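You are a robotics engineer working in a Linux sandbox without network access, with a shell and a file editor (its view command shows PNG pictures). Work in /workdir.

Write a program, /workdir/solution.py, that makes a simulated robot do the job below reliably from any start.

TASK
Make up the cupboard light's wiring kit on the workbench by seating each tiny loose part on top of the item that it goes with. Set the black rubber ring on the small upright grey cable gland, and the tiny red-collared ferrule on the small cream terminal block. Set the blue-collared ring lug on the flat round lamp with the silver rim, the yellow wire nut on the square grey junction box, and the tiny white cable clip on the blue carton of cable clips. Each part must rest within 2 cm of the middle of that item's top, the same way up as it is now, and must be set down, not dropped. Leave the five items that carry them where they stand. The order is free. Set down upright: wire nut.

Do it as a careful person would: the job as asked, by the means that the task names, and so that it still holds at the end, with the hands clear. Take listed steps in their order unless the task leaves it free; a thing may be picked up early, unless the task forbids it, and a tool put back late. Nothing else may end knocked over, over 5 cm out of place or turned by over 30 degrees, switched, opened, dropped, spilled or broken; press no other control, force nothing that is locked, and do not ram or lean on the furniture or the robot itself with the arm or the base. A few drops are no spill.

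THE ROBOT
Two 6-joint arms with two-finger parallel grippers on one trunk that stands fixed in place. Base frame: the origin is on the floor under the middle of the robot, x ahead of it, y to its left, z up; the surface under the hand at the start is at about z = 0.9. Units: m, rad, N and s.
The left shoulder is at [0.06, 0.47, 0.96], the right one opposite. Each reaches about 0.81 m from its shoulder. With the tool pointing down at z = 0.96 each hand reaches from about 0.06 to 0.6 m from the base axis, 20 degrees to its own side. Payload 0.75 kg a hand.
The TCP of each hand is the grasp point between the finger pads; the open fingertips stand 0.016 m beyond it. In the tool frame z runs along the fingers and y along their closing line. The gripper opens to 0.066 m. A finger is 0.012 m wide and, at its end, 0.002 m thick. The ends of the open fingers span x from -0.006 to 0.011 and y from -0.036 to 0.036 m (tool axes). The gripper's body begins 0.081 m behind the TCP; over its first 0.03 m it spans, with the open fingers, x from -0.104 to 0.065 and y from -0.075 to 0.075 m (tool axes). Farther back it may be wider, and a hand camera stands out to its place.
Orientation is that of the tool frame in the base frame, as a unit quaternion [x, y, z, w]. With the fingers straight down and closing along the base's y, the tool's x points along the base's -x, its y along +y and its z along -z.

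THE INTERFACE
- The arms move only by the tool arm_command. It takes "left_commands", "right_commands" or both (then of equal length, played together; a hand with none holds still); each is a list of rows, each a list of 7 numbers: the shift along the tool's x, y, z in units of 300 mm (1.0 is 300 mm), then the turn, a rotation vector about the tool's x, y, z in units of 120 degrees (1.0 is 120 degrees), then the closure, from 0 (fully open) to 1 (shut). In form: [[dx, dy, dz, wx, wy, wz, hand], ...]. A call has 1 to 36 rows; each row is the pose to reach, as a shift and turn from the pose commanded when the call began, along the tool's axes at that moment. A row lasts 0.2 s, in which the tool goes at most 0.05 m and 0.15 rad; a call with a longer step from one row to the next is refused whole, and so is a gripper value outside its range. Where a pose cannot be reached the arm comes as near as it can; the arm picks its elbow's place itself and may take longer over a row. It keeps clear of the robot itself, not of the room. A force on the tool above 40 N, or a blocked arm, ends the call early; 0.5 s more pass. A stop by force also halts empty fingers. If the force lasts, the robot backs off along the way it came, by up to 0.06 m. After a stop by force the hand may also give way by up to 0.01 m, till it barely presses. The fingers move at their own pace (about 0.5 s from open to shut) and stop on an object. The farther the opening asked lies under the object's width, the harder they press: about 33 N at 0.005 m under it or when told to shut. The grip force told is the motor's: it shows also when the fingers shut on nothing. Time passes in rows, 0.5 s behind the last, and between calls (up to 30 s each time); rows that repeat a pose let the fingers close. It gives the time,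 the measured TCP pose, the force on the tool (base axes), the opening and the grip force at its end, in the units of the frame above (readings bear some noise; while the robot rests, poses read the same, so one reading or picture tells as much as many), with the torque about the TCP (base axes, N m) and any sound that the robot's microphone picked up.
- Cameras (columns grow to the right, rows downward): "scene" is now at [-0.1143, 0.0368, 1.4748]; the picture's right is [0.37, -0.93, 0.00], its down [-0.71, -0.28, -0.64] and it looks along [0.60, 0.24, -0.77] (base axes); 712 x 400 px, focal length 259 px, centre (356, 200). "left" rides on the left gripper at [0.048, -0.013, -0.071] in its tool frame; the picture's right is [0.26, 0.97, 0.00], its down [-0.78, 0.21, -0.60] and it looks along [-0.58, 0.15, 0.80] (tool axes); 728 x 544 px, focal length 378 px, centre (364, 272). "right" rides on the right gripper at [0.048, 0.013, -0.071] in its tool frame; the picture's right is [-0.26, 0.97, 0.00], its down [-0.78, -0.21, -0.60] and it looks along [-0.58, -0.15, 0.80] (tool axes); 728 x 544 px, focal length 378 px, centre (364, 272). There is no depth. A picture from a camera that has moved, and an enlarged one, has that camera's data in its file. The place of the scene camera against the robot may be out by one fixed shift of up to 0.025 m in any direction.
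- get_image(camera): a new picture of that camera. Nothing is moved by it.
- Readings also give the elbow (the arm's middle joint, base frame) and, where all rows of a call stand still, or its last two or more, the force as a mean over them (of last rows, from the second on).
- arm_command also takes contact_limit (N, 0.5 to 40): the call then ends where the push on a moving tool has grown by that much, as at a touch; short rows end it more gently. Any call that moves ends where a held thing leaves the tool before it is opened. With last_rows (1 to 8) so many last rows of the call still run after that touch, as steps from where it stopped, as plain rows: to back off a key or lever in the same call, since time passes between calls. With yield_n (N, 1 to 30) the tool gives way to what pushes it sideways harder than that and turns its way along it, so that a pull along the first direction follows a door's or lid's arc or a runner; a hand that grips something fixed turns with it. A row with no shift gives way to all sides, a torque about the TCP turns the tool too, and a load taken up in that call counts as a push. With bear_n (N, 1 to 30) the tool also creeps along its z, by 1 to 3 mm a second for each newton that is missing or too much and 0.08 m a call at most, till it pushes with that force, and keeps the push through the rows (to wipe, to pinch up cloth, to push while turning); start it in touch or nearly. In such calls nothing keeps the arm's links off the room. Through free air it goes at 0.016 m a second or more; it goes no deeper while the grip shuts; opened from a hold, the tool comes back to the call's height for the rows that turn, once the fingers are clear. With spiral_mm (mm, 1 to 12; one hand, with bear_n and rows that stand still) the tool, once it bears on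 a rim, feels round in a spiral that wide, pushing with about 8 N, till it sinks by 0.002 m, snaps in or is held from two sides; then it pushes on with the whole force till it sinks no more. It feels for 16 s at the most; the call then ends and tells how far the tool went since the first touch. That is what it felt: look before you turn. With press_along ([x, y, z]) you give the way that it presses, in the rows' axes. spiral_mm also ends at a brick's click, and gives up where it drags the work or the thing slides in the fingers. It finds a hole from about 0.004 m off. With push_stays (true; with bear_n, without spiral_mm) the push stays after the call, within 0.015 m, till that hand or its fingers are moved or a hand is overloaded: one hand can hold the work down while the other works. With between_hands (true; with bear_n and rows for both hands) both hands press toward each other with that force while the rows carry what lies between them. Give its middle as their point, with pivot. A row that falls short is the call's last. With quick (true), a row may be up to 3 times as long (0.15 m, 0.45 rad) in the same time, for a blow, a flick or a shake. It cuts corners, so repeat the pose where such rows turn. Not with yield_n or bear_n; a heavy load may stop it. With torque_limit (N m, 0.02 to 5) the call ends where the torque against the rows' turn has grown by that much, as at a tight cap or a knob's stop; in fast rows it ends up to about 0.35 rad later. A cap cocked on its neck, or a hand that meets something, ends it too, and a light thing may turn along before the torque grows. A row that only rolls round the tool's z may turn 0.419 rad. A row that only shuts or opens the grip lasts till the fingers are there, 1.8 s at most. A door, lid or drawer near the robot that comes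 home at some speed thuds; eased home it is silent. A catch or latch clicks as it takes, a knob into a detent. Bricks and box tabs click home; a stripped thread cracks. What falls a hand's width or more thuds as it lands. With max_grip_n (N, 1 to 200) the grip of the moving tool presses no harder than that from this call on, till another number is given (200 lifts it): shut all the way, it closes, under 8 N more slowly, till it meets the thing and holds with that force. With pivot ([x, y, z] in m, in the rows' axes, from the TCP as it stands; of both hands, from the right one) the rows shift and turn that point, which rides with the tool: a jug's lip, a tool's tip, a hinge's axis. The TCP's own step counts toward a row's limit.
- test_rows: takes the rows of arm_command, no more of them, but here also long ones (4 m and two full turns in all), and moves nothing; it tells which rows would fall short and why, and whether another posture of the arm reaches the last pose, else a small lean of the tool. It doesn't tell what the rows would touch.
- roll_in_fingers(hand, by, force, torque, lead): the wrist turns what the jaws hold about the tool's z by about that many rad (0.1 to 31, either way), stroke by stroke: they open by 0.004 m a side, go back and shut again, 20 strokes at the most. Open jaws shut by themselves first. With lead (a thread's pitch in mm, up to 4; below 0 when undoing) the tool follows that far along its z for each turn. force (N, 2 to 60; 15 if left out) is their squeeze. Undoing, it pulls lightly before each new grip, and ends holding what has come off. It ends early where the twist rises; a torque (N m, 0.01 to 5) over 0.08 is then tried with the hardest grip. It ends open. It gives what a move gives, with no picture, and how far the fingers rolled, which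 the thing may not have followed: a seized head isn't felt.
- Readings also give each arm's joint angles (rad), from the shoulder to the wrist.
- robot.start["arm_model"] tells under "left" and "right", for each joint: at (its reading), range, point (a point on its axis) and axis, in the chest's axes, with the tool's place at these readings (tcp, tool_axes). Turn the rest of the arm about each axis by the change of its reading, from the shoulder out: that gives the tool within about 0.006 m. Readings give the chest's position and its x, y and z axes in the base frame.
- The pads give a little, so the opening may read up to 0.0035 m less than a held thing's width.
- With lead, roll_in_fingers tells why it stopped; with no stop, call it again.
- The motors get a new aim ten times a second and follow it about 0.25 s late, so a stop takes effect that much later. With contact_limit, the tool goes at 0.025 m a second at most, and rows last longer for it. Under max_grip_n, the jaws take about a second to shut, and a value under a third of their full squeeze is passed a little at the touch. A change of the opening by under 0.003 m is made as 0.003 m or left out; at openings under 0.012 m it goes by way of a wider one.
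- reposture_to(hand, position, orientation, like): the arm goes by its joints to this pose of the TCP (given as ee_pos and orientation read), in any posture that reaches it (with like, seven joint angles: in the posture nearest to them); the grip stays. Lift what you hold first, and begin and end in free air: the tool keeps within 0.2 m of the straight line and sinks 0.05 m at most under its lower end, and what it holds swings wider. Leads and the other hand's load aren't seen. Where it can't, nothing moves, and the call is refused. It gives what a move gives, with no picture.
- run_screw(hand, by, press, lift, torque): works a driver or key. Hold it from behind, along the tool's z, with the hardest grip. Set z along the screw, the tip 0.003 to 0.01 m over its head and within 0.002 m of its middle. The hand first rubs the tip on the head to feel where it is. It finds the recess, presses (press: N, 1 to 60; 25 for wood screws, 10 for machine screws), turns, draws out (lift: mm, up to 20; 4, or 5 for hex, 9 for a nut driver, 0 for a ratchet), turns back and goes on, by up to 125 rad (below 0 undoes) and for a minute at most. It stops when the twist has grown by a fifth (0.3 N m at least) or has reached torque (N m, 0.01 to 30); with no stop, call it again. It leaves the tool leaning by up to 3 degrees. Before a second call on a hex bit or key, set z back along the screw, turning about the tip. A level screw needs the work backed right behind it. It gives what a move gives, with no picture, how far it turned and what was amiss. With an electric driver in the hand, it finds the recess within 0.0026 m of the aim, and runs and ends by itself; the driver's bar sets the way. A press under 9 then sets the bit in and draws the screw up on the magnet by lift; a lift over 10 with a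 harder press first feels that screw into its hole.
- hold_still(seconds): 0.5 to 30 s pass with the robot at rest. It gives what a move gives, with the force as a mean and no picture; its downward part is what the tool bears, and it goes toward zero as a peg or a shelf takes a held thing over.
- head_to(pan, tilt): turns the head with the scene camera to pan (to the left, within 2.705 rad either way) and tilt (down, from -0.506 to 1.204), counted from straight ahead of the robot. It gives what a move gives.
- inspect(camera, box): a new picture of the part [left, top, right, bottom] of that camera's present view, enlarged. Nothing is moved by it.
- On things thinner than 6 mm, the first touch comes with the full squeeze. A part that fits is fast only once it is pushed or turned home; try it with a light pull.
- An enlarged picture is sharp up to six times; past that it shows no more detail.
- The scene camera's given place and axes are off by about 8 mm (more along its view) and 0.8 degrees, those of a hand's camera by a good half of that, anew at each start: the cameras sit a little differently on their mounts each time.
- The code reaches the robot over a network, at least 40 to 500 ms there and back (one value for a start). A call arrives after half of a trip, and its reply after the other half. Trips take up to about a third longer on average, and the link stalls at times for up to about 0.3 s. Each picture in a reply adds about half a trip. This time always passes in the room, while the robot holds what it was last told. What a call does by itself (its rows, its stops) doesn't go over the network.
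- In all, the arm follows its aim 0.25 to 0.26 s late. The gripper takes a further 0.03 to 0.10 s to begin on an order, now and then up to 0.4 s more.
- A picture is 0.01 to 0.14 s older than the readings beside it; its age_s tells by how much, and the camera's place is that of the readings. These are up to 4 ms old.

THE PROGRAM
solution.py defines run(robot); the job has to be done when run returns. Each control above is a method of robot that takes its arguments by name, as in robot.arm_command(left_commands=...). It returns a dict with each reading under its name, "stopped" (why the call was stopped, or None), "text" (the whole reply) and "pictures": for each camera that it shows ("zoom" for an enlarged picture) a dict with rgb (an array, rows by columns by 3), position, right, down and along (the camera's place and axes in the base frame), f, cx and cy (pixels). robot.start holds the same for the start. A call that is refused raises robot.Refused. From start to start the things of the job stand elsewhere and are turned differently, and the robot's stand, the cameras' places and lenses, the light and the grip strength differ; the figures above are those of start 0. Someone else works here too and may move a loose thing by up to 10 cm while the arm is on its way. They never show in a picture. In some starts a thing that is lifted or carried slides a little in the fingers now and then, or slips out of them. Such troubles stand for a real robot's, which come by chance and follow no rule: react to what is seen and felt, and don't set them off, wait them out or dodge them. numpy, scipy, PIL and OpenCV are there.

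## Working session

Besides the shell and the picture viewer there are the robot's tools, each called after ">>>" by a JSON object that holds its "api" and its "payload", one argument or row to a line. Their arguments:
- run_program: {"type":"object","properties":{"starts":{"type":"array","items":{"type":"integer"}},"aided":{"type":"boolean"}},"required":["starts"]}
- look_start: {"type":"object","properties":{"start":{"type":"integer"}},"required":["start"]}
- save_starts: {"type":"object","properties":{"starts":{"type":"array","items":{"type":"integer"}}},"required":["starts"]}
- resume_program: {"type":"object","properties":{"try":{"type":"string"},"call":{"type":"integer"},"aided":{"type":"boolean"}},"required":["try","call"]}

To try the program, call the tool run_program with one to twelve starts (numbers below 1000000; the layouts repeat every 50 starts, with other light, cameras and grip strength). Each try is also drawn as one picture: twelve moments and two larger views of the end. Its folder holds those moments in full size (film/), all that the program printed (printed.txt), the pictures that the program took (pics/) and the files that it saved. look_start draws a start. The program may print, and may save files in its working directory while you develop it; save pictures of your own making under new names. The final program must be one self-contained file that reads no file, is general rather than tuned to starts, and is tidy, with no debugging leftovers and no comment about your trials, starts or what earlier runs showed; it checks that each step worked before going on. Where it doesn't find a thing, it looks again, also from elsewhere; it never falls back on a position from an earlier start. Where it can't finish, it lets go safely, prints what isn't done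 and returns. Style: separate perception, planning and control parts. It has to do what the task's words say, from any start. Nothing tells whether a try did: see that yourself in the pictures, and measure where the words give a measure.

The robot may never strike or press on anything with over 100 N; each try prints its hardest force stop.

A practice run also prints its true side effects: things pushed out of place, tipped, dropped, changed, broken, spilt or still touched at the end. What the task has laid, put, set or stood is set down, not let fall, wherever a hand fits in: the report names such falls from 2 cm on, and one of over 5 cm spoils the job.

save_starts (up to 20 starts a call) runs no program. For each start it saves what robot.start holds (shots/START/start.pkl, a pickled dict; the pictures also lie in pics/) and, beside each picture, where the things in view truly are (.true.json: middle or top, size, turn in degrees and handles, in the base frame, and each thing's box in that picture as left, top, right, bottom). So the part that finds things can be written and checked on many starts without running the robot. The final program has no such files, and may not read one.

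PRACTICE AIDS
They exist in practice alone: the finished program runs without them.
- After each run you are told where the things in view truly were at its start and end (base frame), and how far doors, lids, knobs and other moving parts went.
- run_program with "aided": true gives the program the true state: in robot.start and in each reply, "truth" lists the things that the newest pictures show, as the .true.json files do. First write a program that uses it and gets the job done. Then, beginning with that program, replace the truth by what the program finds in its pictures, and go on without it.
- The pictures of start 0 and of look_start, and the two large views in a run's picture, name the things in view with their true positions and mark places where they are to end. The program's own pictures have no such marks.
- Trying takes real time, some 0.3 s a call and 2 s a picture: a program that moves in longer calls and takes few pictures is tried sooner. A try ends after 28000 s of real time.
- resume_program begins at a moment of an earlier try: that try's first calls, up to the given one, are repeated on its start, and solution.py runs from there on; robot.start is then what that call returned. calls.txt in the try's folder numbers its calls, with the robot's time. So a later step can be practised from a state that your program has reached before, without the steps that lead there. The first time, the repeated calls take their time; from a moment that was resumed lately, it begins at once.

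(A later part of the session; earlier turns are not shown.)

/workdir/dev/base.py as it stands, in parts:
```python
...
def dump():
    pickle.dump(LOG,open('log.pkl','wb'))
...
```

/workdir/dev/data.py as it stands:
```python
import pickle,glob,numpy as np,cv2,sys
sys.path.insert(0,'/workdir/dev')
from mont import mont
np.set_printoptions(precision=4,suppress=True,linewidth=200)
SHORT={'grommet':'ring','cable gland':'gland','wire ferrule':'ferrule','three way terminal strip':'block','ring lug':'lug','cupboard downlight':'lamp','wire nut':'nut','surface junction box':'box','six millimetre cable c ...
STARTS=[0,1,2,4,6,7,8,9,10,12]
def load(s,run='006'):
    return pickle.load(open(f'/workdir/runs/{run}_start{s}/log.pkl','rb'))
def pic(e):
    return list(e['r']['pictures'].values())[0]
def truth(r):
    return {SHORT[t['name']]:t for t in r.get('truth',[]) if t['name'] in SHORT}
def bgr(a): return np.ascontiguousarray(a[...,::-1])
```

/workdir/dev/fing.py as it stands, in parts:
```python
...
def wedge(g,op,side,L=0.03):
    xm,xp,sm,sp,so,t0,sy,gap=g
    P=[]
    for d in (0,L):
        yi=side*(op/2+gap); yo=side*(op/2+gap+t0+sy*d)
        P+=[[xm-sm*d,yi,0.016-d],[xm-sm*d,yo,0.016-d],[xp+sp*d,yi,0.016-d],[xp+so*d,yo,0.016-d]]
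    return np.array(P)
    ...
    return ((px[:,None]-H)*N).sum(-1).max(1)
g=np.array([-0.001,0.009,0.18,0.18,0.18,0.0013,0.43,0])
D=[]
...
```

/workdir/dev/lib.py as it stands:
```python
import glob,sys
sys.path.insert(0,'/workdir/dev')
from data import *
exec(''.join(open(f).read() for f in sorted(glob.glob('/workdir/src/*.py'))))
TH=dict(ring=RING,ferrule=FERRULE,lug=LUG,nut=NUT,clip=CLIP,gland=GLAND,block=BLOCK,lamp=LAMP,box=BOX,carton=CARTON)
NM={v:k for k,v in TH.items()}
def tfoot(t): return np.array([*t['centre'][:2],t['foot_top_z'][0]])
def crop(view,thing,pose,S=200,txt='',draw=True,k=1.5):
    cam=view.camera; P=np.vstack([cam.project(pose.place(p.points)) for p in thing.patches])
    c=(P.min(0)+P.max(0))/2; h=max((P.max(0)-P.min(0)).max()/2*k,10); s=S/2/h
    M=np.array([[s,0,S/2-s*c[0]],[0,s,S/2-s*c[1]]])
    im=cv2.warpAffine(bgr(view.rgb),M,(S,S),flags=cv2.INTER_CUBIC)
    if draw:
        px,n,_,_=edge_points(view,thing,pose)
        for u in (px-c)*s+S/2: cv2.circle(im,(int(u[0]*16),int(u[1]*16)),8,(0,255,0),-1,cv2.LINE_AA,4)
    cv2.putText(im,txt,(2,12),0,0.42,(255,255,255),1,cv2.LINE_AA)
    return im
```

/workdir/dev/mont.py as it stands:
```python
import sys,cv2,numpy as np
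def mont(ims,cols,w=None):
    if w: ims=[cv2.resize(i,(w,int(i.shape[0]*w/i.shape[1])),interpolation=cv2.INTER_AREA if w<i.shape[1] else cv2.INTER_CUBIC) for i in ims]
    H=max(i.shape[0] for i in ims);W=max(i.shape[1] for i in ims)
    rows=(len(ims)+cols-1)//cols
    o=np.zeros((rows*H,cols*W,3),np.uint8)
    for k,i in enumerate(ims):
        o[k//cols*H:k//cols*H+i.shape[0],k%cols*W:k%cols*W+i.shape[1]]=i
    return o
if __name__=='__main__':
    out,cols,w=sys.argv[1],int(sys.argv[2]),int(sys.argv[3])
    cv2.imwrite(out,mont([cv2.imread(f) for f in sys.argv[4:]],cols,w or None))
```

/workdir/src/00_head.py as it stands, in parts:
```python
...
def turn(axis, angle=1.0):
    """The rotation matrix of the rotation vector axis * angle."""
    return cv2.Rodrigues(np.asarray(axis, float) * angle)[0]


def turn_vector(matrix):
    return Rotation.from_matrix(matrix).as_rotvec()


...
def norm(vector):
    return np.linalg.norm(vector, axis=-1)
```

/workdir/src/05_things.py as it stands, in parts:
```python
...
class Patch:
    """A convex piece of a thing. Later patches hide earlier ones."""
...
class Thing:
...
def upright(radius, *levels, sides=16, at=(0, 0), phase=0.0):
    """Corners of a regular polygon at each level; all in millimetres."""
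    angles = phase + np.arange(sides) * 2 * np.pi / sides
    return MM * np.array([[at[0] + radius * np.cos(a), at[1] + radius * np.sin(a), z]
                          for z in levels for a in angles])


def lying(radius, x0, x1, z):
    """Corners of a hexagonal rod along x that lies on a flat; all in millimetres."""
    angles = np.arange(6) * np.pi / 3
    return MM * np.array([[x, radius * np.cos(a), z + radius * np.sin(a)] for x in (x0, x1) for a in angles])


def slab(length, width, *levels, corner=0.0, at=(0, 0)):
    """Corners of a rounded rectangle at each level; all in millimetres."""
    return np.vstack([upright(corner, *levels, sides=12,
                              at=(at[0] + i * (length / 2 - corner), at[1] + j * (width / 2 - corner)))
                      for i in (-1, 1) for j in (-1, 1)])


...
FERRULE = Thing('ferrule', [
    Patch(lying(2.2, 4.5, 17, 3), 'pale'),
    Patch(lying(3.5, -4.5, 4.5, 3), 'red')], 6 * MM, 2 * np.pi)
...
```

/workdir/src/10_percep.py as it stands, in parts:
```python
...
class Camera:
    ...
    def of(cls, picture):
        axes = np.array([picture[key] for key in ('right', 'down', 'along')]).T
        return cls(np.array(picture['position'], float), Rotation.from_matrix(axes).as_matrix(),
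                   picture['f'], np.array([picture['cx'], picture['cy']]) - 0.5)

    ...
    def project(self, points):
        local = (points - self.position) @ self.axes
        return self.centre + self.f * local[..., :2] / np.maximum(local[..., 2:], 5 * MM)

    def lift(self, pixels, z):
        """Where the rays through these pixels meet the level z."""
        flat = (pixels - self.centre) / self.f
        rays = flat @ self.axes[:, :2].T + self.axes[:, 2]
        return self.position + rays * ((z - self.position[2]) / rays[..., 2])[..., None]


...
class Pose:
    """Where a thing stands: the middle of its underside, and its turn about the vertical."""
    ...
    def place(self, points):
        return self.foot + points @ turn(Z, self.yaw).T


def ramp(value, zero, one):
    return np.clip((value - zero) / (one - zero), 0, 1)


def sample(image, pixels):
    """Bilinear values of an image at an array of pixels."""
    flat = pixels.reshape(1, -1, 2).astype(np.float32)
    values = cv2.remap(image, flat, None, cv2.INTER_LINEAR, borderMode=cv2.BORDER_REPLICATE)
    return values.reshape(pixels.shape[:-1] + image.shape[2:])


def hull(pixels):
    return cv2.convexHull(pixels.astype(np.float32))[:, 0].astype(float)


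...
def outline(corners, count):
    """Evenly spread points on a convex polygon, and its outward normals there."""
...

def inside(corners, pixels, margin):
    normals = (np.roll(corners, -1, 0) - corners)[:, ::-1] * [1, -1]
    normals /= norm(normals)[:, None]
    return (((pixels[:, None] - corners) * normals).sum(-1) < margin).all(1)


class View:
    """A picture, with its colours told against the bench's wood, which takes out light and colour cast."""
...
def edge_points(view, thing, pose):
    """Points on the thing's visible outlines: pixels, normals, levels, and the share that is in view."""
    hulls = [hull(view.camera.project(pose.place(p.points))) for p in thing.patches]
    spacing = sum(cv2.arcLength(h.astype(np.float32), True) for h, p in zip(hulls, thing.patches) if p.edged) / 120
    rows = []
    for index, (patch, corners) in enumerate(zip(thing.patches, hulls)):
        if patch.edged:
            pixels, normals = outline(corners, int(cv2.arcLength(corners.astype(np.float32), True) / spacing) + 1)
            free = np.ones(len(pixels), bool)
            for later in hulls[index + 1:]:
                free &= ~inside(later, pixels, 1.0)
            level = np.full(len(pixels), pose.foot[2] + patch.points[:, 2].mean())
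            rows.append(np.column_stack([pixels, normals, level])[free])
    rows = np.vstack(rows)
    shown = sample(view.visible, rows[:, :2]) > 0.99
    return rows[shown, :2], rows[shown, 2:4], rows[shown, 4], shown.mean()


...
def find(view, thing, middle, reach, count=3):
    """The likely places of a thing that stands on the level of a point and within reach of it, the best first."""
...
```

View /workdir/pics/m.png

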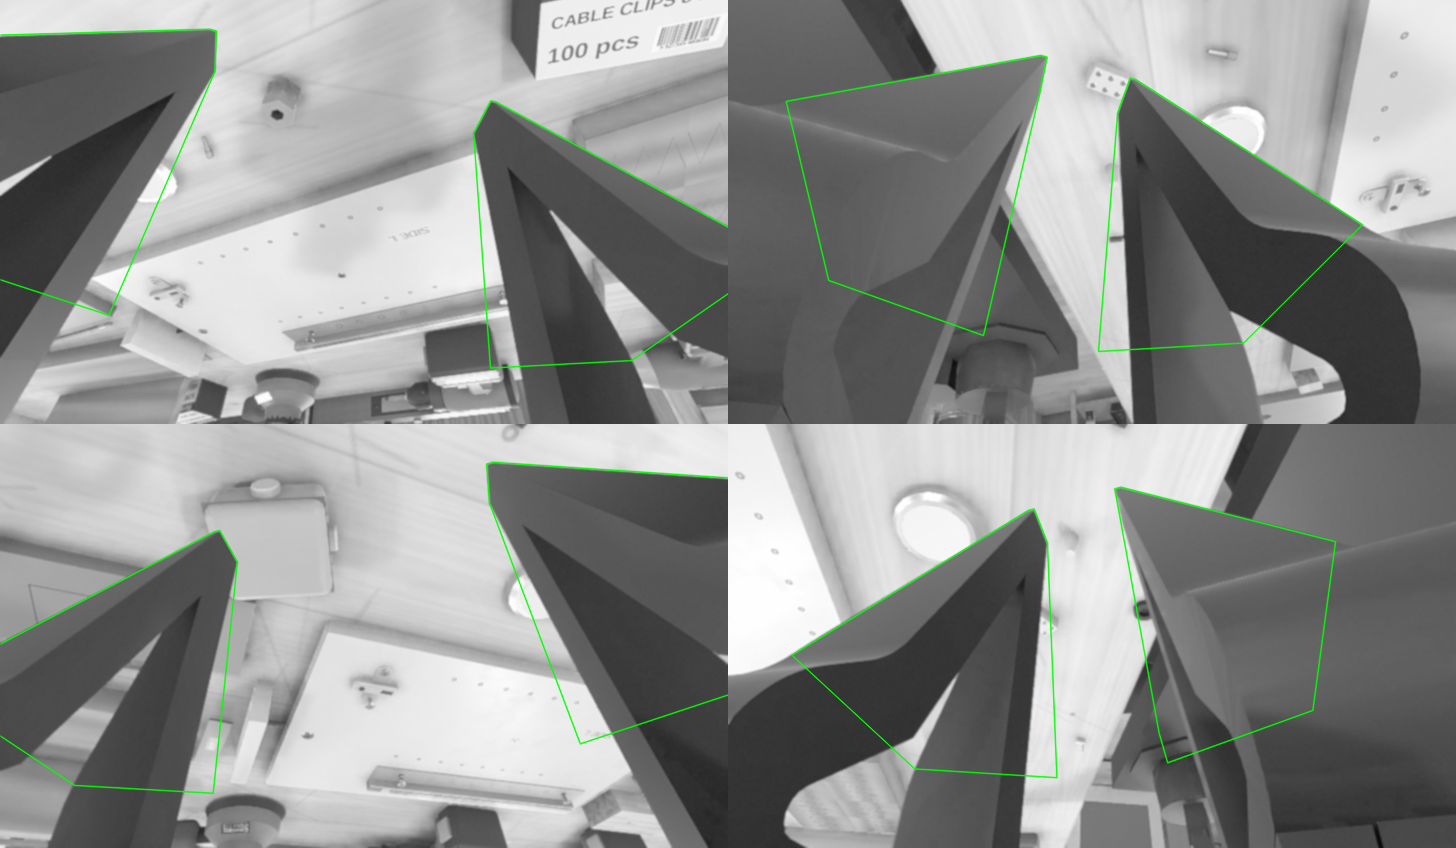

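```bash
cd /workdir/dev && python - <<'E'
s=open('fing.py').read()
s=s.replace("xm,xp,sm,sp,so,t0,sy,gap=g","xm,xp,sm,si,so,t0,sy,gap=g; sp=so")
s=s.replace("yi=side*(op/2+gap);","yi=side*(op/2+gap+si*d);")
s=s.replace("[-0.001,0.009,0.18,0.18,0.18,0.0013,0.43,0]","[-0.001,0.009,0.2,0.05,0.2,0.0013,0.43,0]").replace("<70;","<110;").replace("L=0.03","L=0.04")
open('fing.py','w').write(s)
E
python fing.py
```

```text
35 [-0.001   0.009   0.2     0.05    0.2     0.0013  0.43    0.    ] 0.6995145192862395
25 [-0.001   0.009   0.2     0.05    0.2     0.0013  0.43    0.    ] 0.591064346051132
15 [-0.0016  0.0084  0.3355  0.0944  0.2027  0.0016  0.443  -0.    ] 0.14820315479589574
8 [-0.001   0.009   0.3478  0.0972  0.1996  0.0017  0.4463 -0.    ] 0.13884769183113566
5 [-0.0008  0.0092  0.3481  0.0967  0.1992  0.0017  0.4451 -0.    ] 0.13639263427633352
3 [-0.0007  0.0093  0.3484  0.0967  0.1994  0.0017  0.4445 -0.    ] 0.1327839596414293
3 [-0.0004  0.0095  0.3479  0.0965  0.1998  0.0017  0.4433 -0.    ] 0.13042392711899709
2 [-0.0007  0.0093  0.348   0.0966  0.1994  0.0017  0.4446 -0.    ] 0.12769129863632145
2 [-0.0007  0.0093  0.3471  0.0962  0.1995  0.0017  0.444  -0.    ] 0.12974096199348573
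2 [-0.0007  0.0092  0.347   0.0962  0.2002  0.0017  0.4427 -0.    ] 0.12766462736396855
0 left [ 0.0467 -0.0128 -0.0709] 378 [ 2.1  5.8  0.8  2.1  0.3 -6.3] 0.15
0 right [ 0.0484  0.0126 -0.0699] 378 [ 6.5  2.5 -5.9  5.7 -3.  -3.8] 0.13
left [-0.7099  2.1022 -0.0461  0.0289  1.6297 -4.5579] [2.8793 3.094  4.9561 3.7474 3.0771 3.2688]
right [ 0.5148  0.9222 -1.1238 -0.5337 -2.1401  1.6491] [2.8804 2.316  3.4294 2.5275 4.6211 5.2027]
```

```bash
cd /workdir && cat > src/07_robot.py <<'E'
# ======================================================================================
# The robot's geometry
# ======================================================================================

SIDES = ('left', 'right')
MAX_OPENING = 66 * MM
TIP = np.array([3.5, 0, 16]) * MM       # the middle between the fingertips, in the tool frame


def finger(opening, side, length):
    """Corners of the last stretch of one finger (side is 1 or -1), from the middle between the tips."""
    return np.array([[x, side * (opening / 2 + y), -back]
                     for back in (0, length)
                     for x in (-4.2 * MM - 0.347 * back, 5.8 * MM + 0.2 * back)
                     for y in (0.096 * back, 1.7 * MM + 0.444 * back)])


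class Chain:
    """The six moving joints of an arm. Its poses are those of the point between the fingertips."""
    MOVING = [0, 1, 3, 4, 5, 6]

    def __init__(self, start, side):
        model, chest = start['arm_model'][side], np.round(start['chest position'], 3)
        self.zero, self.points, axes, self.range = (np.array(model[key], float)[self.MOVING]
                                                    for key in ('at', 'point', 'axis', 'range'))
        self.points += chest
        self.axes = axes / norm(axes)[:, None]
        self.crosses = np.array([np.cross(np.eye(3), axis) for axis in self.axes])
        self.tool = Rotation.from_matrix(np.array(model['tool_axes']).T).as_matrix()
        self.tip = chest + model['tcp'] + self.tool @ TIP
        self.shoulder = self.points[0]

    def frames(self, q):
        """Tip, tool axes, joint axes and joint points, for one set of joint angles or for many."""
        angles = (q - self.zero)[..., None, None]
        turns = np.eye(3) + np.sin(angles) * self.crosses + (1 - np.cos(angles)) * (self.crosses @ self.crosses)
        rotation, shift = np.eye(3), np.zeros(3)
        axes, points = np.empty((2,) + q.shape + (3,))
        for j, (axis, point) in enumerate(zip(self.axes, self.points)):
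            axes[..., j, :], points[..., j, :] = rotation @ axis, rotation @ point + shift
            rotation = rotation @ turns[..., j, :, :]
            shift = points[..., j, :] - rotation @ point
        return rotation @ self.tip + shift, rotation @ self.tool, axes, points

    def pose(self, q):
        return self.frames(q)[:2]

    def jacobian(self, q):
        tip, _, axes, points = self.frames(q)
        return np.vstack([np.cross(axes, tip - points).T, axes.T])

    def solve(self, tip, tool, q, pose=None):
        """Joint angles near q that give this pose (by the given pose function), or None."""
        for _ in range(25):
            at, axes = (pose or self.pose)(q)
            error = np.append(tip - at, cv2.Rodrigues(tool @ axes.T)[0])
            if abs(error).max() < 1e-5:
                return q
            slopes = self.jacobian(q)
            step = np.linalg.solve(slopes.T @ slopes + 1e-6 * np.eye(6), slopes.T @ error)
            q = q + step * min(1.0, 0.4 / abs(step).max())
        return None

    def read(self, reply, side):
        """The joint angles of a reply, refined by its finer reading of the tool's place."""
        q = np.array(reply[side + '_joint angles'])[self.MOVING]
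        told = Rotation.from_quat(reply[side + '_orientation']).as_matrix()
        tool = Rotation.from_matrix([told, self.pose(q)[1]]).mean().as_matrix()
        refined = self.solve(reply[side + '_ee_pos'] + tool @ TIP, tool, q)
        return q if refined is None else refined


E
cat >> src/10_percep.py <<'E'
def fit_mount(mount, shots):
    """A hand camera's true place against the fingertips, from the fingers' outlines in (picture, opening) shots."""
    images = [cv2.GaussianBlur(rgb[..., 0].astype(np.float32), (0, 0), 0.7) for rgb, _ in shots]
    wedges = [(image, finger(opening, side, 40 * MM)) for image, (_, opening) in zip(images, shots) for side in (1, -1)]
    spread = np.repeat([5 * MM, 0.006], 3)

    def camera(change):
        return mount.at(mount.position + change[:3], turn(change[3:]) @ mount.axes)

    def edges(image, corners, reach):
        pixels, normals = outline(hull(corners), 150)
        near = norm(pixels - corners[:4].mean(0)) < 110
        pixels, normals, offsets = pixels[near], normals[near, None], np.linspace(-reach, reach, 61)
        line = pixels[:, None] + normals * offsets[:, None]
        steps = sample(image, line + normals) - sample(image, line - normals)
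        weights = (np.maximum(steps, 0) ** 4 + 1e-9) * (abs(offsets - offsets[steps.argmax(1), None]) < 2)
        return (pixels + normals[:, 0] * (weights @ offsets / weights.sum(1))[:, None])[steps.max(1) > 12]

    def misses(change):
        return np.concatenate([outside(hull(camera(change).project(points)), pixels)
                               for (_, points), pixels in zip(wedges, measured)])

    change = np.zeros(6)
    for reach in (45, 30, 15, 8, 4, 2):
        measured = [edges(image, camera(change).project(points), reach) for image, points in wedges]
        change = least_squares(lambda c: np.append(0.3 * misses(c), 0.5 * c / spread), change,
                               loss='soft_l1', f_scale=0.1 * reach, x_scale=spread).x
    return camera(change), (abs(misses(change)) < 0.7).sum() / len(wedges)


E
python - <<'E'
s=open('/workdir/src/10_percep.py').read()
s=s.replace('''def inside(corners, pixels, margin):
    normals = (np.roll(corners, -1, 0) - corners)[:, ::-1] * [1, -1]
    normals /= norm(normals)[:, None]
    return (((pixels[:, None] - corners) * normals).sum(-1) < margin).all(1)
''','''def outside(corners, points):
    """How far the points lie outside a convex polygon; below zero if they lie in it."""
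    normals = (np.roll(corners, -1, 0) - corners)[:, ::-1] * [1, -1]
    normals /= norm(normals)[:, None]
    return ((points[:, None] - corners) * normals).sum(-1).max(1)
''').replace("free &= ~inside(later, pixels, 1.0)","free &= outside(later, pixels) > 1.0")
open('/workdir/src/10_percep.py','w').write(s)
s=open('/workdir/src/05_things.py').read()
s=s.replace("lying(2.2, 4.5, 17, 3)","lying(2.0, 4.5, 21, 3)")
open('/workdir/src/05_things.py','w').write(s)
E
cat > dev/t2.py <<'E'
# collect sightings with truth-initialised search
from lib import *
import time
def handcam(e,ch):
    c=Camera.of(pic(e)); q=ch.read(e['last'],e['hand']); p,R=ch.pose(q)
    return c.at(R.T@(c.position-p),R.T@c.axes),q
def prep(s):
    L=load(s); st=L[0]['r']; out=dict(s=s,ch={},mount={},views=[])
    for h in SIDES:
        ch=out['ch'][h]=Chain(st,h)
        E=[e for e in L if e['kind']=='pic' and e['hand']==h]
        m0,_=handcam(E[0],ch); t0=time.time()
        m,n=fit_mount(m0,[(pic(e)['rgb'],e['last'][h+'_opening']) for e in E[:3]]); out['mount'][h]=m
        m2,n2=fit_mount(m0,[(pic(e)['rgb'],e['last'][h+'_opening']) for e in E[3:] if e['box'] is None])
        tip=lambda m:-m.position@m.axes
        print(s,h,round(n),round(n2),np.round((tip(m)-tip(m2))*1e3,2),np.round(turn_vector(m.axes@m2.axes.T)*1e3,1),np.round((m.position-m0.position)*1e3,1),'%.2f'%(time.time()-t0))
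        for e in E:
            q=ch.read(e['last'],h)
            out['views'].append(dict(h=h,q=q,tag=e['tag'],pic=pic(e),op=e['last'][h+'_opening'],T=truth(e['r'])))
    out['scene']=[dict(pic=pic(e),T=truth(e['r']),tag=e['tag']) for e in L if e['kind']=='pic' and e['hand']=='scene']
    return out
if __name__=='__main__':
    for s in STARTS: pickle.dump(prep(s),open(f'/tmp/prep{s}.pkl','wb'))
E
cd dev; python t2.py
```

```text
0 left 58 55 [-0.01  0.01  0.13] [ 3.3 -0.9  2. ] [2.1 7.6 0.3] 0.51
0 right 50 68 [-0.05  0.08 -0.06] [-4.9 -0.5 -1.7] [ 6.4  2.1 -6.4] 0.30
1 left 50 44 [ 0.01 -0.05 -0.13] [-1.  -4.2 -0.1] [-3.   5.5  4.3] 0.40
1 right 48 53 [-0.03 -0.06 -0.11] [-1.4 -4.8 -1.1] [-2.3  0.7  3.3] 0.44
2 left 42 46 [-0.06  0.06  0.01] [-3.6  2.3  0.3] [-4.1  1.6  7.3] 0.45
2 right 50 50 [ 0.01 -0.05  0.17] [ 1.5 -0.5 -2.2] [-1.8 -2.1  2.1] 0.43
4 left 55 44 [ 0.04  0.15 -0.18] [5.9 0.8 1.9] [-0.  -3.6  0.5] 0.44
4 right 62 59 [ 0.01  0.06 -0.26] [ 0.6 -2.5 -0.4] [-1.   1.9 -4.5] 0.33
6 left 48 63 [ 0.04  0.13 -0.01] [ 2.1  7.3 -2.5] [ 2.3  5.4 -4. ] 0.46
6 right 58 57 [ 0.07  0.13 -0.03] [-0.4  5.5 -1.5] [ 2.4  3.8 -1.1] 0.40
7 left 66 59 [ 0.06  0.03 -0.04] [-1.7 -0.7 -4.3] [ 1.7  3.4 -6.9] 0.45
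7 right 60 53 [0.07 0.06 0.04] [ 0.9  3.3 -1.2] [-1.2 -1.  -1.5] 0.37
8 left 40 51 [-0.12  0.18 -0.43] [3.6 4.3 6.2] [-3.8  0.   7.7] 0.43
8 right 58 66 [ 0.02  0.11 -0.92] [ 9.2 -3.3  5.3] [ 3.2 -1.4 -5. ] 0.43
9 left 62 63 [ 0.06 -0.03 -0.34] [ 4.5 -6.2  2.5] [ 4.7  4.  -6. ] 0.42
9 right 60 37 [-0.12  0.09 -0.26] [ 1.7 -4.5  3. ] [ 1.1  2.5 -3.9] 0.34
10 left 57 58 [-0.02  0.13 -0.11] [5. 4. 4.] [ 1.5  5.5 -2.9] 0.46
10 right 53 50 [-0.05  0.04 -0.03] [ 1.9 -0.8  2.8] [-2.4 -4.7  1.5] 0.40
12 left 58 53 [ 0.05  0.07 -0.2 ] [-3.9 -0.2 -4.5] [-3.   1.6 -1. ] 0.47
12 right 53 52 [ 0.02  0.02 -0.14] [-0.7 -0.5 -2.1] [ 2.7 -2.   3.3] 0.41
```

```bash
cd /workdir && cat > src/20_calib.py <<'E'
# ======================================================================================
# Calibration
# ======================================================================================

@dataclass
class Spot:
    """A place where a thing has stood for some time."""
    pose: Pose
    sightings: list = field(default_factory=list)


@dataclass
class Sighting:
    source: str
    q: np.ndarray           # the arm's joint angles; None for the scene camera
    point: np.ndarray       # the middle of the thing's face, in the frame that the camera rides on
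    height: float           # of that face over the thing's foot
    weights: np.ndarray     # turns a miss into standard deviations: across the line of sight, and along it


class World:
    """Where the things and the hands truly are: the best fit to all sightings and touches so far.

    An arm errs by an offset at each joint, by sag under its weight and by a small shift and turn of
    its hand; the scene camera by a shift and a turn.
    """
    ARM_SPREAD = np.array([0.02, 0.02, 0.02, 0.03, 0.03, 0.04] + [0.02] * 4 + [1.5 * MM] * 3 + [0.004] * 3)
    SCENE_SPREAD = np.array([20 * MM] * 3 + [0.015] * 3)

    def __init__(self, chains):
        self.chains = chains
        self.spreads = {'left': self.ARM_SPREAD, 'right': self.ARM_SPREAD, 'scene': self.SCENE_SPREAD}
        self.errors = {source: np.zeros_like(spread) for source, spread in self.spreads.items()}
        self.mounts = {}
        self.spots, self.now = [], {}
        self.touches = {side: [] for side in SIDES}

    def frame(self, source, q, errors=None):
        """The true place and axes of a hand at these joint angles, or of the scene camera."""
        errors = self.errors[source] if errors is None else errors
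        if source == 'scene':
            return self.mounts['head'].position + errors[:3], turn(errors[3:]) @ self.mounts['head'].axes
        tip, tool, axes, points = self.chains[source].frames(q)
        load = (np.cross((tip - 0.12 * tool[..., 2])[..., None, :] - points, -Z) * axes).sum(-1)
        tip, tool = self.chains[source].pose(q + errors[:6] + load * np.r_[0, errors[6:10], 0])
        return tip + tool @ errors[10:13], tool @ turn(errors[13:])

    def camera(self, source, q, lens):
        position, axes = self.frame(source, q)
        mount = self.mounts[source]
        return lens.at(position + axes @ mount.position, axes @ mount.axes)

    def pose(self, thing):
        return self.now[thing].pose if thing in self.now else None

    def sighting(self, source, q, thing, pose):
        position, axes = self.frame(source, q)
        point = (pose.foot + thing.face_z * Z - position) @ axes
        ray = point - self.mounts[source].position
        across = 0.2 * MM + 0.002 * norm(ray) + 0.015 * thing.radius
        along = norm(ray) * (0.01 + 0.1 * norm(ray) + 0.3 * MM / thing.radius)
        lengthwise = np.outer(ray, ray) / (ray @ ray)
        return Sighting(source, q, point, thing.face_z, (np.eye(3) - lengthwise) / across + lengthwise / along)

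    def add(self, thing, sighting, pose, anew=False):
        """Notes a sighting of a thing at the place where it is known to be, or at a new one."""
        if anew or thing not in self.now:
            self.now[thing] = Spot(pose)
            self.spots.append(self.now[thing])
        self.now[thing].sightings.append(sighting)

    def refit(self):
        spots = [spot for spot in self.spots if spot.sightings]
        levels = np.array([spot.pose.foot[2] for spot in spots])
        sources = list(self.errors)
        cuts = np.cumsum([len(self.errors[source]) for source in sources])
        spread = np.concatenate([self.spreads[source] for source in sources])
        tables = {}
        for source in sources:
            rows = [(i, s.q, s.point, s.height, s.weights)
                    for i, spot in enumerate(spots) for s in spot.sightings if s.source == source]
            if rows:
                tables[source] = [np.array(column) for column in zip(*rows)]

        def misses(values):
            *errors, places = np.split(values, cuts)
            feet = np.column_stack([places.reshape(-1, 2), levels])
            result = []
            for source, error in zip(sources, errors):
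                if source in tables:
                    index, q, point, height, weights = tables[source]
                    position, axes = self.frame(source, q, error)
                    miss = ((feet[index] + height[:, None] * Z - position)[:, None] @ axes)[:, 0] - point
                    result.append((weights @ miss[..., None]).ravel())
                if self.touches.get(source):
                    q, opening, level = (np.array(column) for column in zip(*self.touches[source]))
                    result.append((lowest(*self.frame(source, q, error), opening) - level) / (0.4 * MM))
            result = np.concatenate(result)
            return np.append(result / (1 + (result / 2) ** 2) ** 0.3, values[:len(spread)] / spread)

        start = np.concatenate([self.errors[source] for source in sources] + [spot.pose.foot[:2] for spot in spots])
        scale = np.append(spread, np.full(2 * len(spots), 10 * MM))
        *errors, places = np.split(least_squares(misses, start, x_scale=scale, ftol=1e-4, max_nfev=30).x, cuts)
        self.errors = dict(zip(sources, errors))
        for spot, place, level in zip(spots, places.reshape(-1, 2), levels):
            spot.pose = Pose(np.append(place, level), spot.pose.yaw)


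def lowest(tip, tool, opening):
    """The level of the lowest corner of the fingertips."""
    return tip[..., 2] - 5 * MM * abs(tool[..., 2, 0]) - (opening / 2 + MM) * abs(tool[..., 2, 1])


E
cat > dev/t3.py <<'E'
from lib import *
import time,copy
def handview(W,v):
    cam=W.camera(v['h'],v['q'],Camera.of(v['pic'])); p,R=W.frame(v['h'],v['q'])
    return View(v['pic']['rgb'],cam,[p+finger(v['op']+0.001,s,0.075)@R.T+0.001*R[:,2] for s in (1,-1)])
def run1(s,verbose=True):
    D=pickle.load(open(f'/tmp/prep{s}.pkl','rb')); W=World(D['ch']); W.mounts.update(D['mount'])
    c=Camera.of(D['scene'][0]['pic']); W.mounts['head']=c; W.mounts['scene']=c.at(np.zeros(3),np.eye(3))
    T0={}
    for v in D['scene']+D['views']:
        for n,t in v['T'].items(): T0.setdefault(n,t)
    out=[]
    for v in D['scene'][1:]:
        V=View(v['pic']['rgb'],W.camera('scene',None,Camera.of(v['pic'])))
        for n,th in TH.items():
            if n not in T0: continue
            F=find(V,th,tfoot(T0[n]),0.05,2)
            if F and F[0].quality>0.65:
                f=F[0]; W.add(th,W.sighting('scene',None,th,f.pose),Pose(np.append(f.pose.foot[:2],0.9),f.pose.yaw))
    W.refit()
    for i,v in enumerate(D['views']):
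        V=handview(W,v); first=sum(u['h']==v['h'] for u in D['views'][:i])<2
        for n,th in TH.items():
            if th not in W.now: continue
            P=W.pose(th); u=V.camera.project(P.foot)
            if not(-50<u[0]<780 and -50<u[1]<600) or norm(P.foot-V.camera.position)>0.42: continue
            if n in v['T'] and norm(tfoot(v['T'][n])-tfoot(T0[n]))>0.003: continue
            F=find(V,th,P.foot,0.05 if first else 0.015,2)
            if F and F[0].quality>0.65:
                f=F[0]; sg=W.sighting(v['h'],v['q'],th,f.pose); W.add(th,sg,None); sg.tag=v['tag']; sg.i=i; sg.qual=f.quality
                hit=V.camera.lift(V.camera.project(f.pose.foot+th.face_z*Z),0.9+th.face_z)
                sg.pre=(hit-P.foot)[:2]*1e3
        t0=time.time(); W.refit(); dt=time.time()-t0
    if verbose:
        print(s,'dt %.2f'%dt,'n',sum(len(x.sightings) for x in W.spots),'spots err',' '.join('%s(%.0f,%.0f)'%(NM[th],*((W.pose(th).foot-tfoot(T0[NM[th]]))[:2]*1e3)) for th in W.now))
        for k in SIDES: print('  ',k[0],np.round(W.errors[k]*1e3).astype(int))
    return D,W,T0
def stats(W):
    rows=[]
    for th,sp in W.now.items():
        for sg in sp.sightings:
            p,R=W.frame(sg.source,sg.q); miss=(sp.pose.foot+sg.height*Z-p)@R-sg.point
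            ray=sg.point-W.mounts[sg.source].position; r=norm(ray); al=miss@ray/r
            rows.append((NM[th],sg.source,r,norm(miss-al*ray/r)*1e3,al/r*100,norm(getattr(sg,'pre',np.zeros(2))),getattr(sg,'tag','')))
    return rows
if __name__=='__main__':
    rows=[]
    for s in STARTS:
        D,W,T0=run1(s); rows+=stats(W); pickle.dump((W,T0),open(f'/tmp/W{s}.pkl','wb'))
    for n in TH:
        o=n.ljust(8)
        for lab,f in (('near',lambda r:r[1]!='scene' and r[2]<0.22),('far',lambda r:r[1]!='scene' and r[2]>=0.22),('scene',lambda r:r[1]=='scene')):
            A=np.array([r[3:6] for r in rows if r[0]==n and f(r)])
            if len(A): o+=' | %s n%3d lat %.2f/%.1f rng%% %5.1f+-%.1f'%(lab,len(A),np.median(A[:,0]),np.percentile(A[:,0],95),np.median(A[:,1]),1.48*np.median(abs(A[:,1]-np.median(A[:,1]))))
        print(o)
E
cd dev; time python t3.py
```

```text
0 dt 0.11 n 74 spots err ring(0,0) ferrule(0,-1) clip(1,0) gland(0,0) block(0,0) carton(0,0) nut(-0,0) lamp(2,1) box(-1,-0)
   l [  5  -3   6 -13 -13  -7   7   1   0  -1  -2   0   0   0   0   0]
   r [  8   4   0 -23  -4  -8  -4  -1   0  -1  -2   0   0   3   0   0]
1 dt 0.10 n 57 spots err clip(-3,-1) gland(-3,-1) block(-4,-1) carton(-2,-2) ring(-4,0) nut(-5,-0) lamp(-4,0) lug(-7,0) box(-9,-3)
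   l [ 11  -2   7 -12  -5 -59   6   0   0  -1  -1   0   0  -1   3   1]
   r [-24   5  -3  44  58   2   1  -2  -1  -2   0   0   0   0   3   0]
2 dt 0.12 n 61 spots err ring(5,-1) clip(5,-1) gland(5,-1) carton(6,-0) lug(5,-1) nut(1,-1) block(4,-2) lamp(2,-2) box(-1,-1)
   l [ -5   9 -15  19 -14  -7  -1  -5  -1   2   0   1   0  -1   3   0]
   r [-8 -1  3  6 -6 35  2  0  0 -1 -2  0  0 -1 -2  0]
4 dt 0.08 n 67 spots err ring(2,-2) ferrule(1,-2) clip(2,-1) gland(2,-2) block(1,-2) carton(3,-3) lug(1,-2) nut(1,-3) lamp(3,-2) box(-1,-2)
   l [ 17   1  -5 -23 -18 -30   2  -2   0  -1  -1   0   0  -2   0   0]
   r [-19   3  -2  38   4  -5  -1  -1   0  -1  -1   0   0  -1  -2   0]
6 dt 0.09 n 74 spots err ring(-7,5) lug(-6,5) clip(-9,6) gland(-7,7) block(-5,6) carton(-8,7) ferrule(-5,6) nut(-4,4) lamp(-3,5) box(-5,5)
   l [  9   8 -10 -58  69 -58   5  -4   0   2  -1   1  -1  -4  -2   1]
   r [-15 -11   9  59   4  42   3   0   0  -3  -1   0   0  -3  -4   0]
7 dt 0.09 n 79 spots err ring(2,-2) clip(3,-2) gland(0,-4) block(0,-3) carton(2,-3) ferrule(-1,-5) lug(-1,-3) nut(-2,-3) lamp(0,-3) box(-3,-4)
   l [ 21   5   2 -26 -36  65  -9  -1   0  -2  -1   0   0   0   4  -1]
   r [ -9   3  -1  -6  22 -48   1   2   0   1  -1   0   0  -4   2   0]
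8 dt 0.10 n 57 spots err ring(6,2) clip(1,2) gland(5,6) block(3,7) carton(1,4) ferrule(9,2) lug(11,4) lamp(10,6) box(10,6) nut(13,3)
   l [-41  -1   0  76   1 -45   7  -3   1  -2  -1   1   0   1  -2   0]
   r [  4   6  -4  21 -70  24  -7  -2   0   1   0   1   0  -2  -1   0]
9 dt 0.11 n 66 spots err ring(1,1) ferrule(1,-1) clip(2,0) gland(44,55) block(1,-1) carton(3,-1) nut(-2,-2) lamp(1,-4) box(-3,-3)
   l [ 26   2  -2 -44 -19 -27   5  -1  -1  -2   0   0   0   1   6   0]
   r [ -7   1   0  -5  20 -38   4   0   0  -1  -2   0   0   0  -1   0]
10 dt 0.08 n 68 spots err ring(8,-0) clip(9,-0) gland(8,0) block(8,-0) carton(8,-0) lamp(8,-0) box(6,-2) nut(6,-2)
   l [ 11   8 -11 -28 -31  17   3 -11   1  -4  -1   0   0  -3   2   0]
   r [ -8   0   4   1 -26 -26  -3   2   0   0  -2   0   0   0   1   0]
12 dt 0.12 n 82 spots err clip(3,-2) gland(1,-2) block(2,-2) carton(3,-2) ring(1,-1) ferrule(1,-2) lug(1,-1) nut(-1,-1) lamp(1,-1) box(-0,-2)
   l [  9   6   5 -15 -26 -12 -16   0  -1   1  -1   0   0   3   2   0]
   r [  3   5   7 -33  -4  16   2  -1   0  -2  -2   0   0  -2   0   0]
ring     | near n 28 lat 0.31/0.7 rng%  -0.0+-0.8 | far n 31 lat 0.32/0.7 rng%  -1.7+-1.5 | scene n 18 lat 0.31/0.7 rng%   0.5+-0.6
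ferrule  | near n 18 lat 0.42/0.7 rng%  -5.8+-1.8 | far n 34 lat 0.57/1.2 rng%  -2.0+-1.9 | scene n 11 lat 0.59/1.2 rng%   0.7+-1.0
lug      | near n 20 lat 0.38/0.9 rng%   1.0+-1.6 | far n 20 lat 0.40/1.2 rng%   0.6+-1.1 | scene n 10 lat 0.36/1.0 rng%   0.5+-0.5
nut      | near n 19 lat 0.26/0.6 rng%  -4.5+-0.6 | far n 29 lat 0.35/1.2 rng%  -2.4+-1.7 | scene n 16 lat 0.33/0.8 rng%   0.3+-0.8
clip     | near n 23 lat 0.32/0.6 rng%   6.3+-2.7 | far n 23 lat 0.32/1.0 rng%   2.3+-0.9 | scene n 17 lat 0.42/0.7 rng%   1.1+-0.4
gland    | near n 35 lat 0.34/1.1 rng%   8.3+-0.7 | far n 46 lat 0.52/3.0 rng%   6.0+-1.6 | scene n 20 lat 0.49/49.4 rng%   1.6+-0.7
block    | near n 32 lat 0.30/0.9 rng%   1.3+-1.1 | far n 36 lat 0.46/1.1 rng%   1.9+-0.8 | scene n 19 lat 0.44/1.0 rng%   1.2+-0.7
lamp     | near n 23 lat 0.44/1.8 rng%   0.6+-2.0 | far n 51 lat 1.27/3.5 rng%  -2.6+-1.6 | scene n 14 lat 1.81/4.1 rng%   1.9+-1.3
box      | near n 22 lat 0.70/1.6 rng%  -0.6+-0.6 | far n 20 lat 1.71/4.7 rng%   2.8+-3.7 | scene n 18 lat 1.44/3.2 rng%   3.4+-0.9
carton   | near n 16 lat 0.43/0.8 rng%  -0.3+-0.4 | far n  5 lat 0.72/0.9 rng%  -0.7+-0.5 | scene n 11 lat 0.39/1.4 rng%  -0.4+-0.0
real	0m52.029s
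user	1m26.218s
sys	0m0.423s
```

```bash
cd /workdir && cat > dev/dims.py <<'E'
from t3 import *
MODELS={
'ring':(lambda r:[Patch(upright(r,0,7),'black'),Patch(upright(6,7),edged=False)],[10.8]),
'ferrule':(lambda rp,x1,rc,a,b:[Patch(lying(rp,b,x1,3),'pale'),Patch(lying(rc,a,b,rc*0.866),'red')],[2,21,3.5,-4.5,4.5]),
'lug':(lambda re,xe,ze,rh,rc,a,b:[Patch(upright(re,ze,at=(xe,0)),'pale'),Patch(upright(rh,ze,at=(xe,0))),Patch(lying(rc,a,b,rc*0.866),'blue')],[5.5,7.5,1,2.6,3.3,-13,1]),
'nut':(lambda r0,r1,z1,r2:[Patch(np.vstack([upright(r0,0),upright(r1,z1),upright(r2,22)]),'yellow')],[6.3,6.2,6,3.5]),
'clip':(lambda l,w,z,c:[Patch(slab(14,8,0,6,corner=2),edged=False),Patch(slab(l,w,z,corner=c),'pale')],[14,8,6.5,2]),
'gland':(lambda r,rh,z:[Patch(upright(14.5,0,6,sides=6),edged=False),Patch(upright(r,30,sides=6),'pale'),Patch(upright(rh,z,sides=6))],[13.5,5.4,30]),
'block':(lambda l,w,z,rs,zs,xs,ys:[Patch(slab(30,18,0,13,corner=1.5),edged=False),Patch(slab(l,w,z,corner=1.5),'pale'),*(Patch(upright(rs,zs,sides=6,at=(x,y))) for x in(-xs,0,xs) for y in(-ys,ys))],[29.8,17.8,13.5,2.2,14.3,10,4.5]),
'lamp':(lambda r0,z0,z1,rd,zd:[Patch(upright(r0,z0,z1,sides=24)),Patch(upright(rd,zd,sides=24),'pale')],[33.5,2,5,25.5,12]),
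'box':(lambda l,z,c:[Patch(slab(92,24,6,26),edged=False),Patch(slab(24,92,6,26),edged=False),Patch(slab(80,80,0,36,corner=5),edged=False),Patch(slab(l,l,z,corner=c),'pale')],[79,37,6]),
'carton':(lambda l,w,b:[Patch(slab(l,w,0,55)),Patch(slab(l,w-b,55,at=(0,-b/2)),'pale'),Patch(slab(l,b,55,at=(0,w/2-b/2)),'blue')],[100,65,17])}
VS={n:[] for n in TH}
for s in STARTS:
    D=pickle.load(open(f'/tmp/prep{s}.pkl','rb')); W,T0=pickle.load(open(f'/tmp/W{s}.pkl','rb'))
    now={k.name:v for k,v in W.now.items()}
    for sp in W.spots:
        for sg in sp.sightings:
            ray=sg.point-W.mounts[sg.source].position; ray/=norm(ray); sg.weights=(np.eye(3)-0.99*np.outer(ray,ray))@sg.weights
    W.refit()
    for n in sys.argv[1:]:
        if TH[n].name not in now or (s,n)==(9,'gland'): continue
        sp=now[TH[n].name]
        for sg in sp.sightings:
            if sg.source!='scene' and norm(sg.point)<(0.2 if TH[n].radius<0.03 else 0.3):
                V=handview(W,D['views'][sg.i]); V.colours={k:v for k,v in V.colours.items()}
                F=find(V,TH[n],sp.pose.foot,0.004,1)
                if F:
                    V.colours=None; VS[n].append([V,Pose(sp.pose.foot.copy(),F[0].pose.yaw),sp.pose.foot.copy()])
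    for n in VS: VS[n]=VS[n][:22]
ims=[]
for n in sys.argv[1:]:
    mk,g=MODELS[n]; g=np.array(g,float); g0=g.copy(); sym=TH[n].symmetry
    T=lambda g:Thing(n,mk(*g),TH[n].height,sym)
    for reach in (8,6,4,3,3,2.5,2.5):
        th=T(g); K=len(g); A=np.zeros((K+3*len(VS[n]),)*2); b=np.zeros(len(A)); allr=[]
        ths=[T(g+np.eye(K)[k]*0.01) for k in range(K)]
        for i,(V,P,f0) in enumerate(VS[n]):
            px,nr,lv,sh=edge_points(V,th,P); off=np.linspace(-reach,reach,25); st=V.steps(px,nr,off)
            w=(np.minimum(st,0.3+0.2*st)*np.exp(-(off/reach)**2/2))**6+1e-30; m=px+nr*(w@off/w.sum(1))[:,None]; ww=ramp(st.max(1),0.02,0.07)
            def dist(th,P): return np.array([outside(hull(V.camera.project(P.place(p.points))),m) for p in th.patches if p.edged])
            own=abs(np.array([outside(hull(V.camera.project(P.place(p.points))),px) for p in th.patches if p.edged])).argmin(0); ar=np.arange(len(m))
            r=dist(th,P)[own,ar]; allr.append(r)
            J=np.column_stack([(dist(t,P)[own,ar]-r)/0.01 for t in ths]+[(dist(th,Pose(P.foot+d[:3],P.yaw+d[3]))[own,ar]-r)/0.01 for d in np.array([[1e-5,0,0,0],[0,1e-5,0,0],[0,0,0,1e-3*(sym>0)]])])
            ww=0.1*ww/(1+(r/(reach/3))**2); ix=np.r_[0:K,K+3*i:K+3*i+3]
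            A[np.ix_(ix,ix)]+=J.T*ww@J; b[ix]+=J.T*ww@r
            A[ix[K:],ix[K:]]+=[1,1,0.1]; b[ix[K:K+2]]+=(P.foot-f0)[:2]*1e3
        A[range(K),range(K)]+=0.3; b[:K]+=0.3*(g-g0)
        x=-np.linalg.solve(A,b); g=g+x[:K]
        for i,v in enumerate(VS[n]): d=x[K+3*i:K+3*i+3]; v[1]=Pose(v[1].foot+[d[0]*1e-3,d[1]*1e-3,0],v[1].yaw+d[2]*0.1)
    print(n,len(VS[n]),np.round(g,2),'res %.2f'%np.median(abs(np.concatenate(allr))))
    ims+=[crop(V,T(g),P,S=160,k=1.35) for V,P,_ in VS[n][1::2][:10]]; ims+=[ims[0]*0]*(-len(ims)%10)
    VS[n]=[]
cv2.imwrite(f'../pics/m_{sys.argv[1]}.png',mont(ims,10))
E
cd dev; export OMP_NUM_THREADS=1 OPENBLAS_NUM_THREADS=1; python dims.py ring ferrule lug nut clip > /tmp/a & python dims.py gland block lamp box carton; wait; cat /tmp/a; python mont.py ../pics/m.png 1 0 ../pics/m_ring.png ../pics/m_gland.png
```

```text
gland 22 [13.66  5.12 30.12] res 0.18
block 22 [29.94 17.78 13.27  2.25 14.24 10.05  5.05] res 0.29
lamp 22 [34.67  5.96  5.48 27.22 13.22] res 0.72
box 22 [79.95 35.37  6.89] res 0.58
carton 21 [99.77 64.92 17.34] res 0.28
ring 22 [10.82] res 0.26
ferrule 22 [ 1.8  19.62  3.41 -3.76  4.21] res 0.36
lug 22 [  6.07   7.4    0.56   2.85   3.36 -12.13   1.06] res 0.22
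nut 22 [6.04 5.69 6.4  3.34] res 0.20
clip 22 [15.03  9.    5.94  3.06] res 0.29
```

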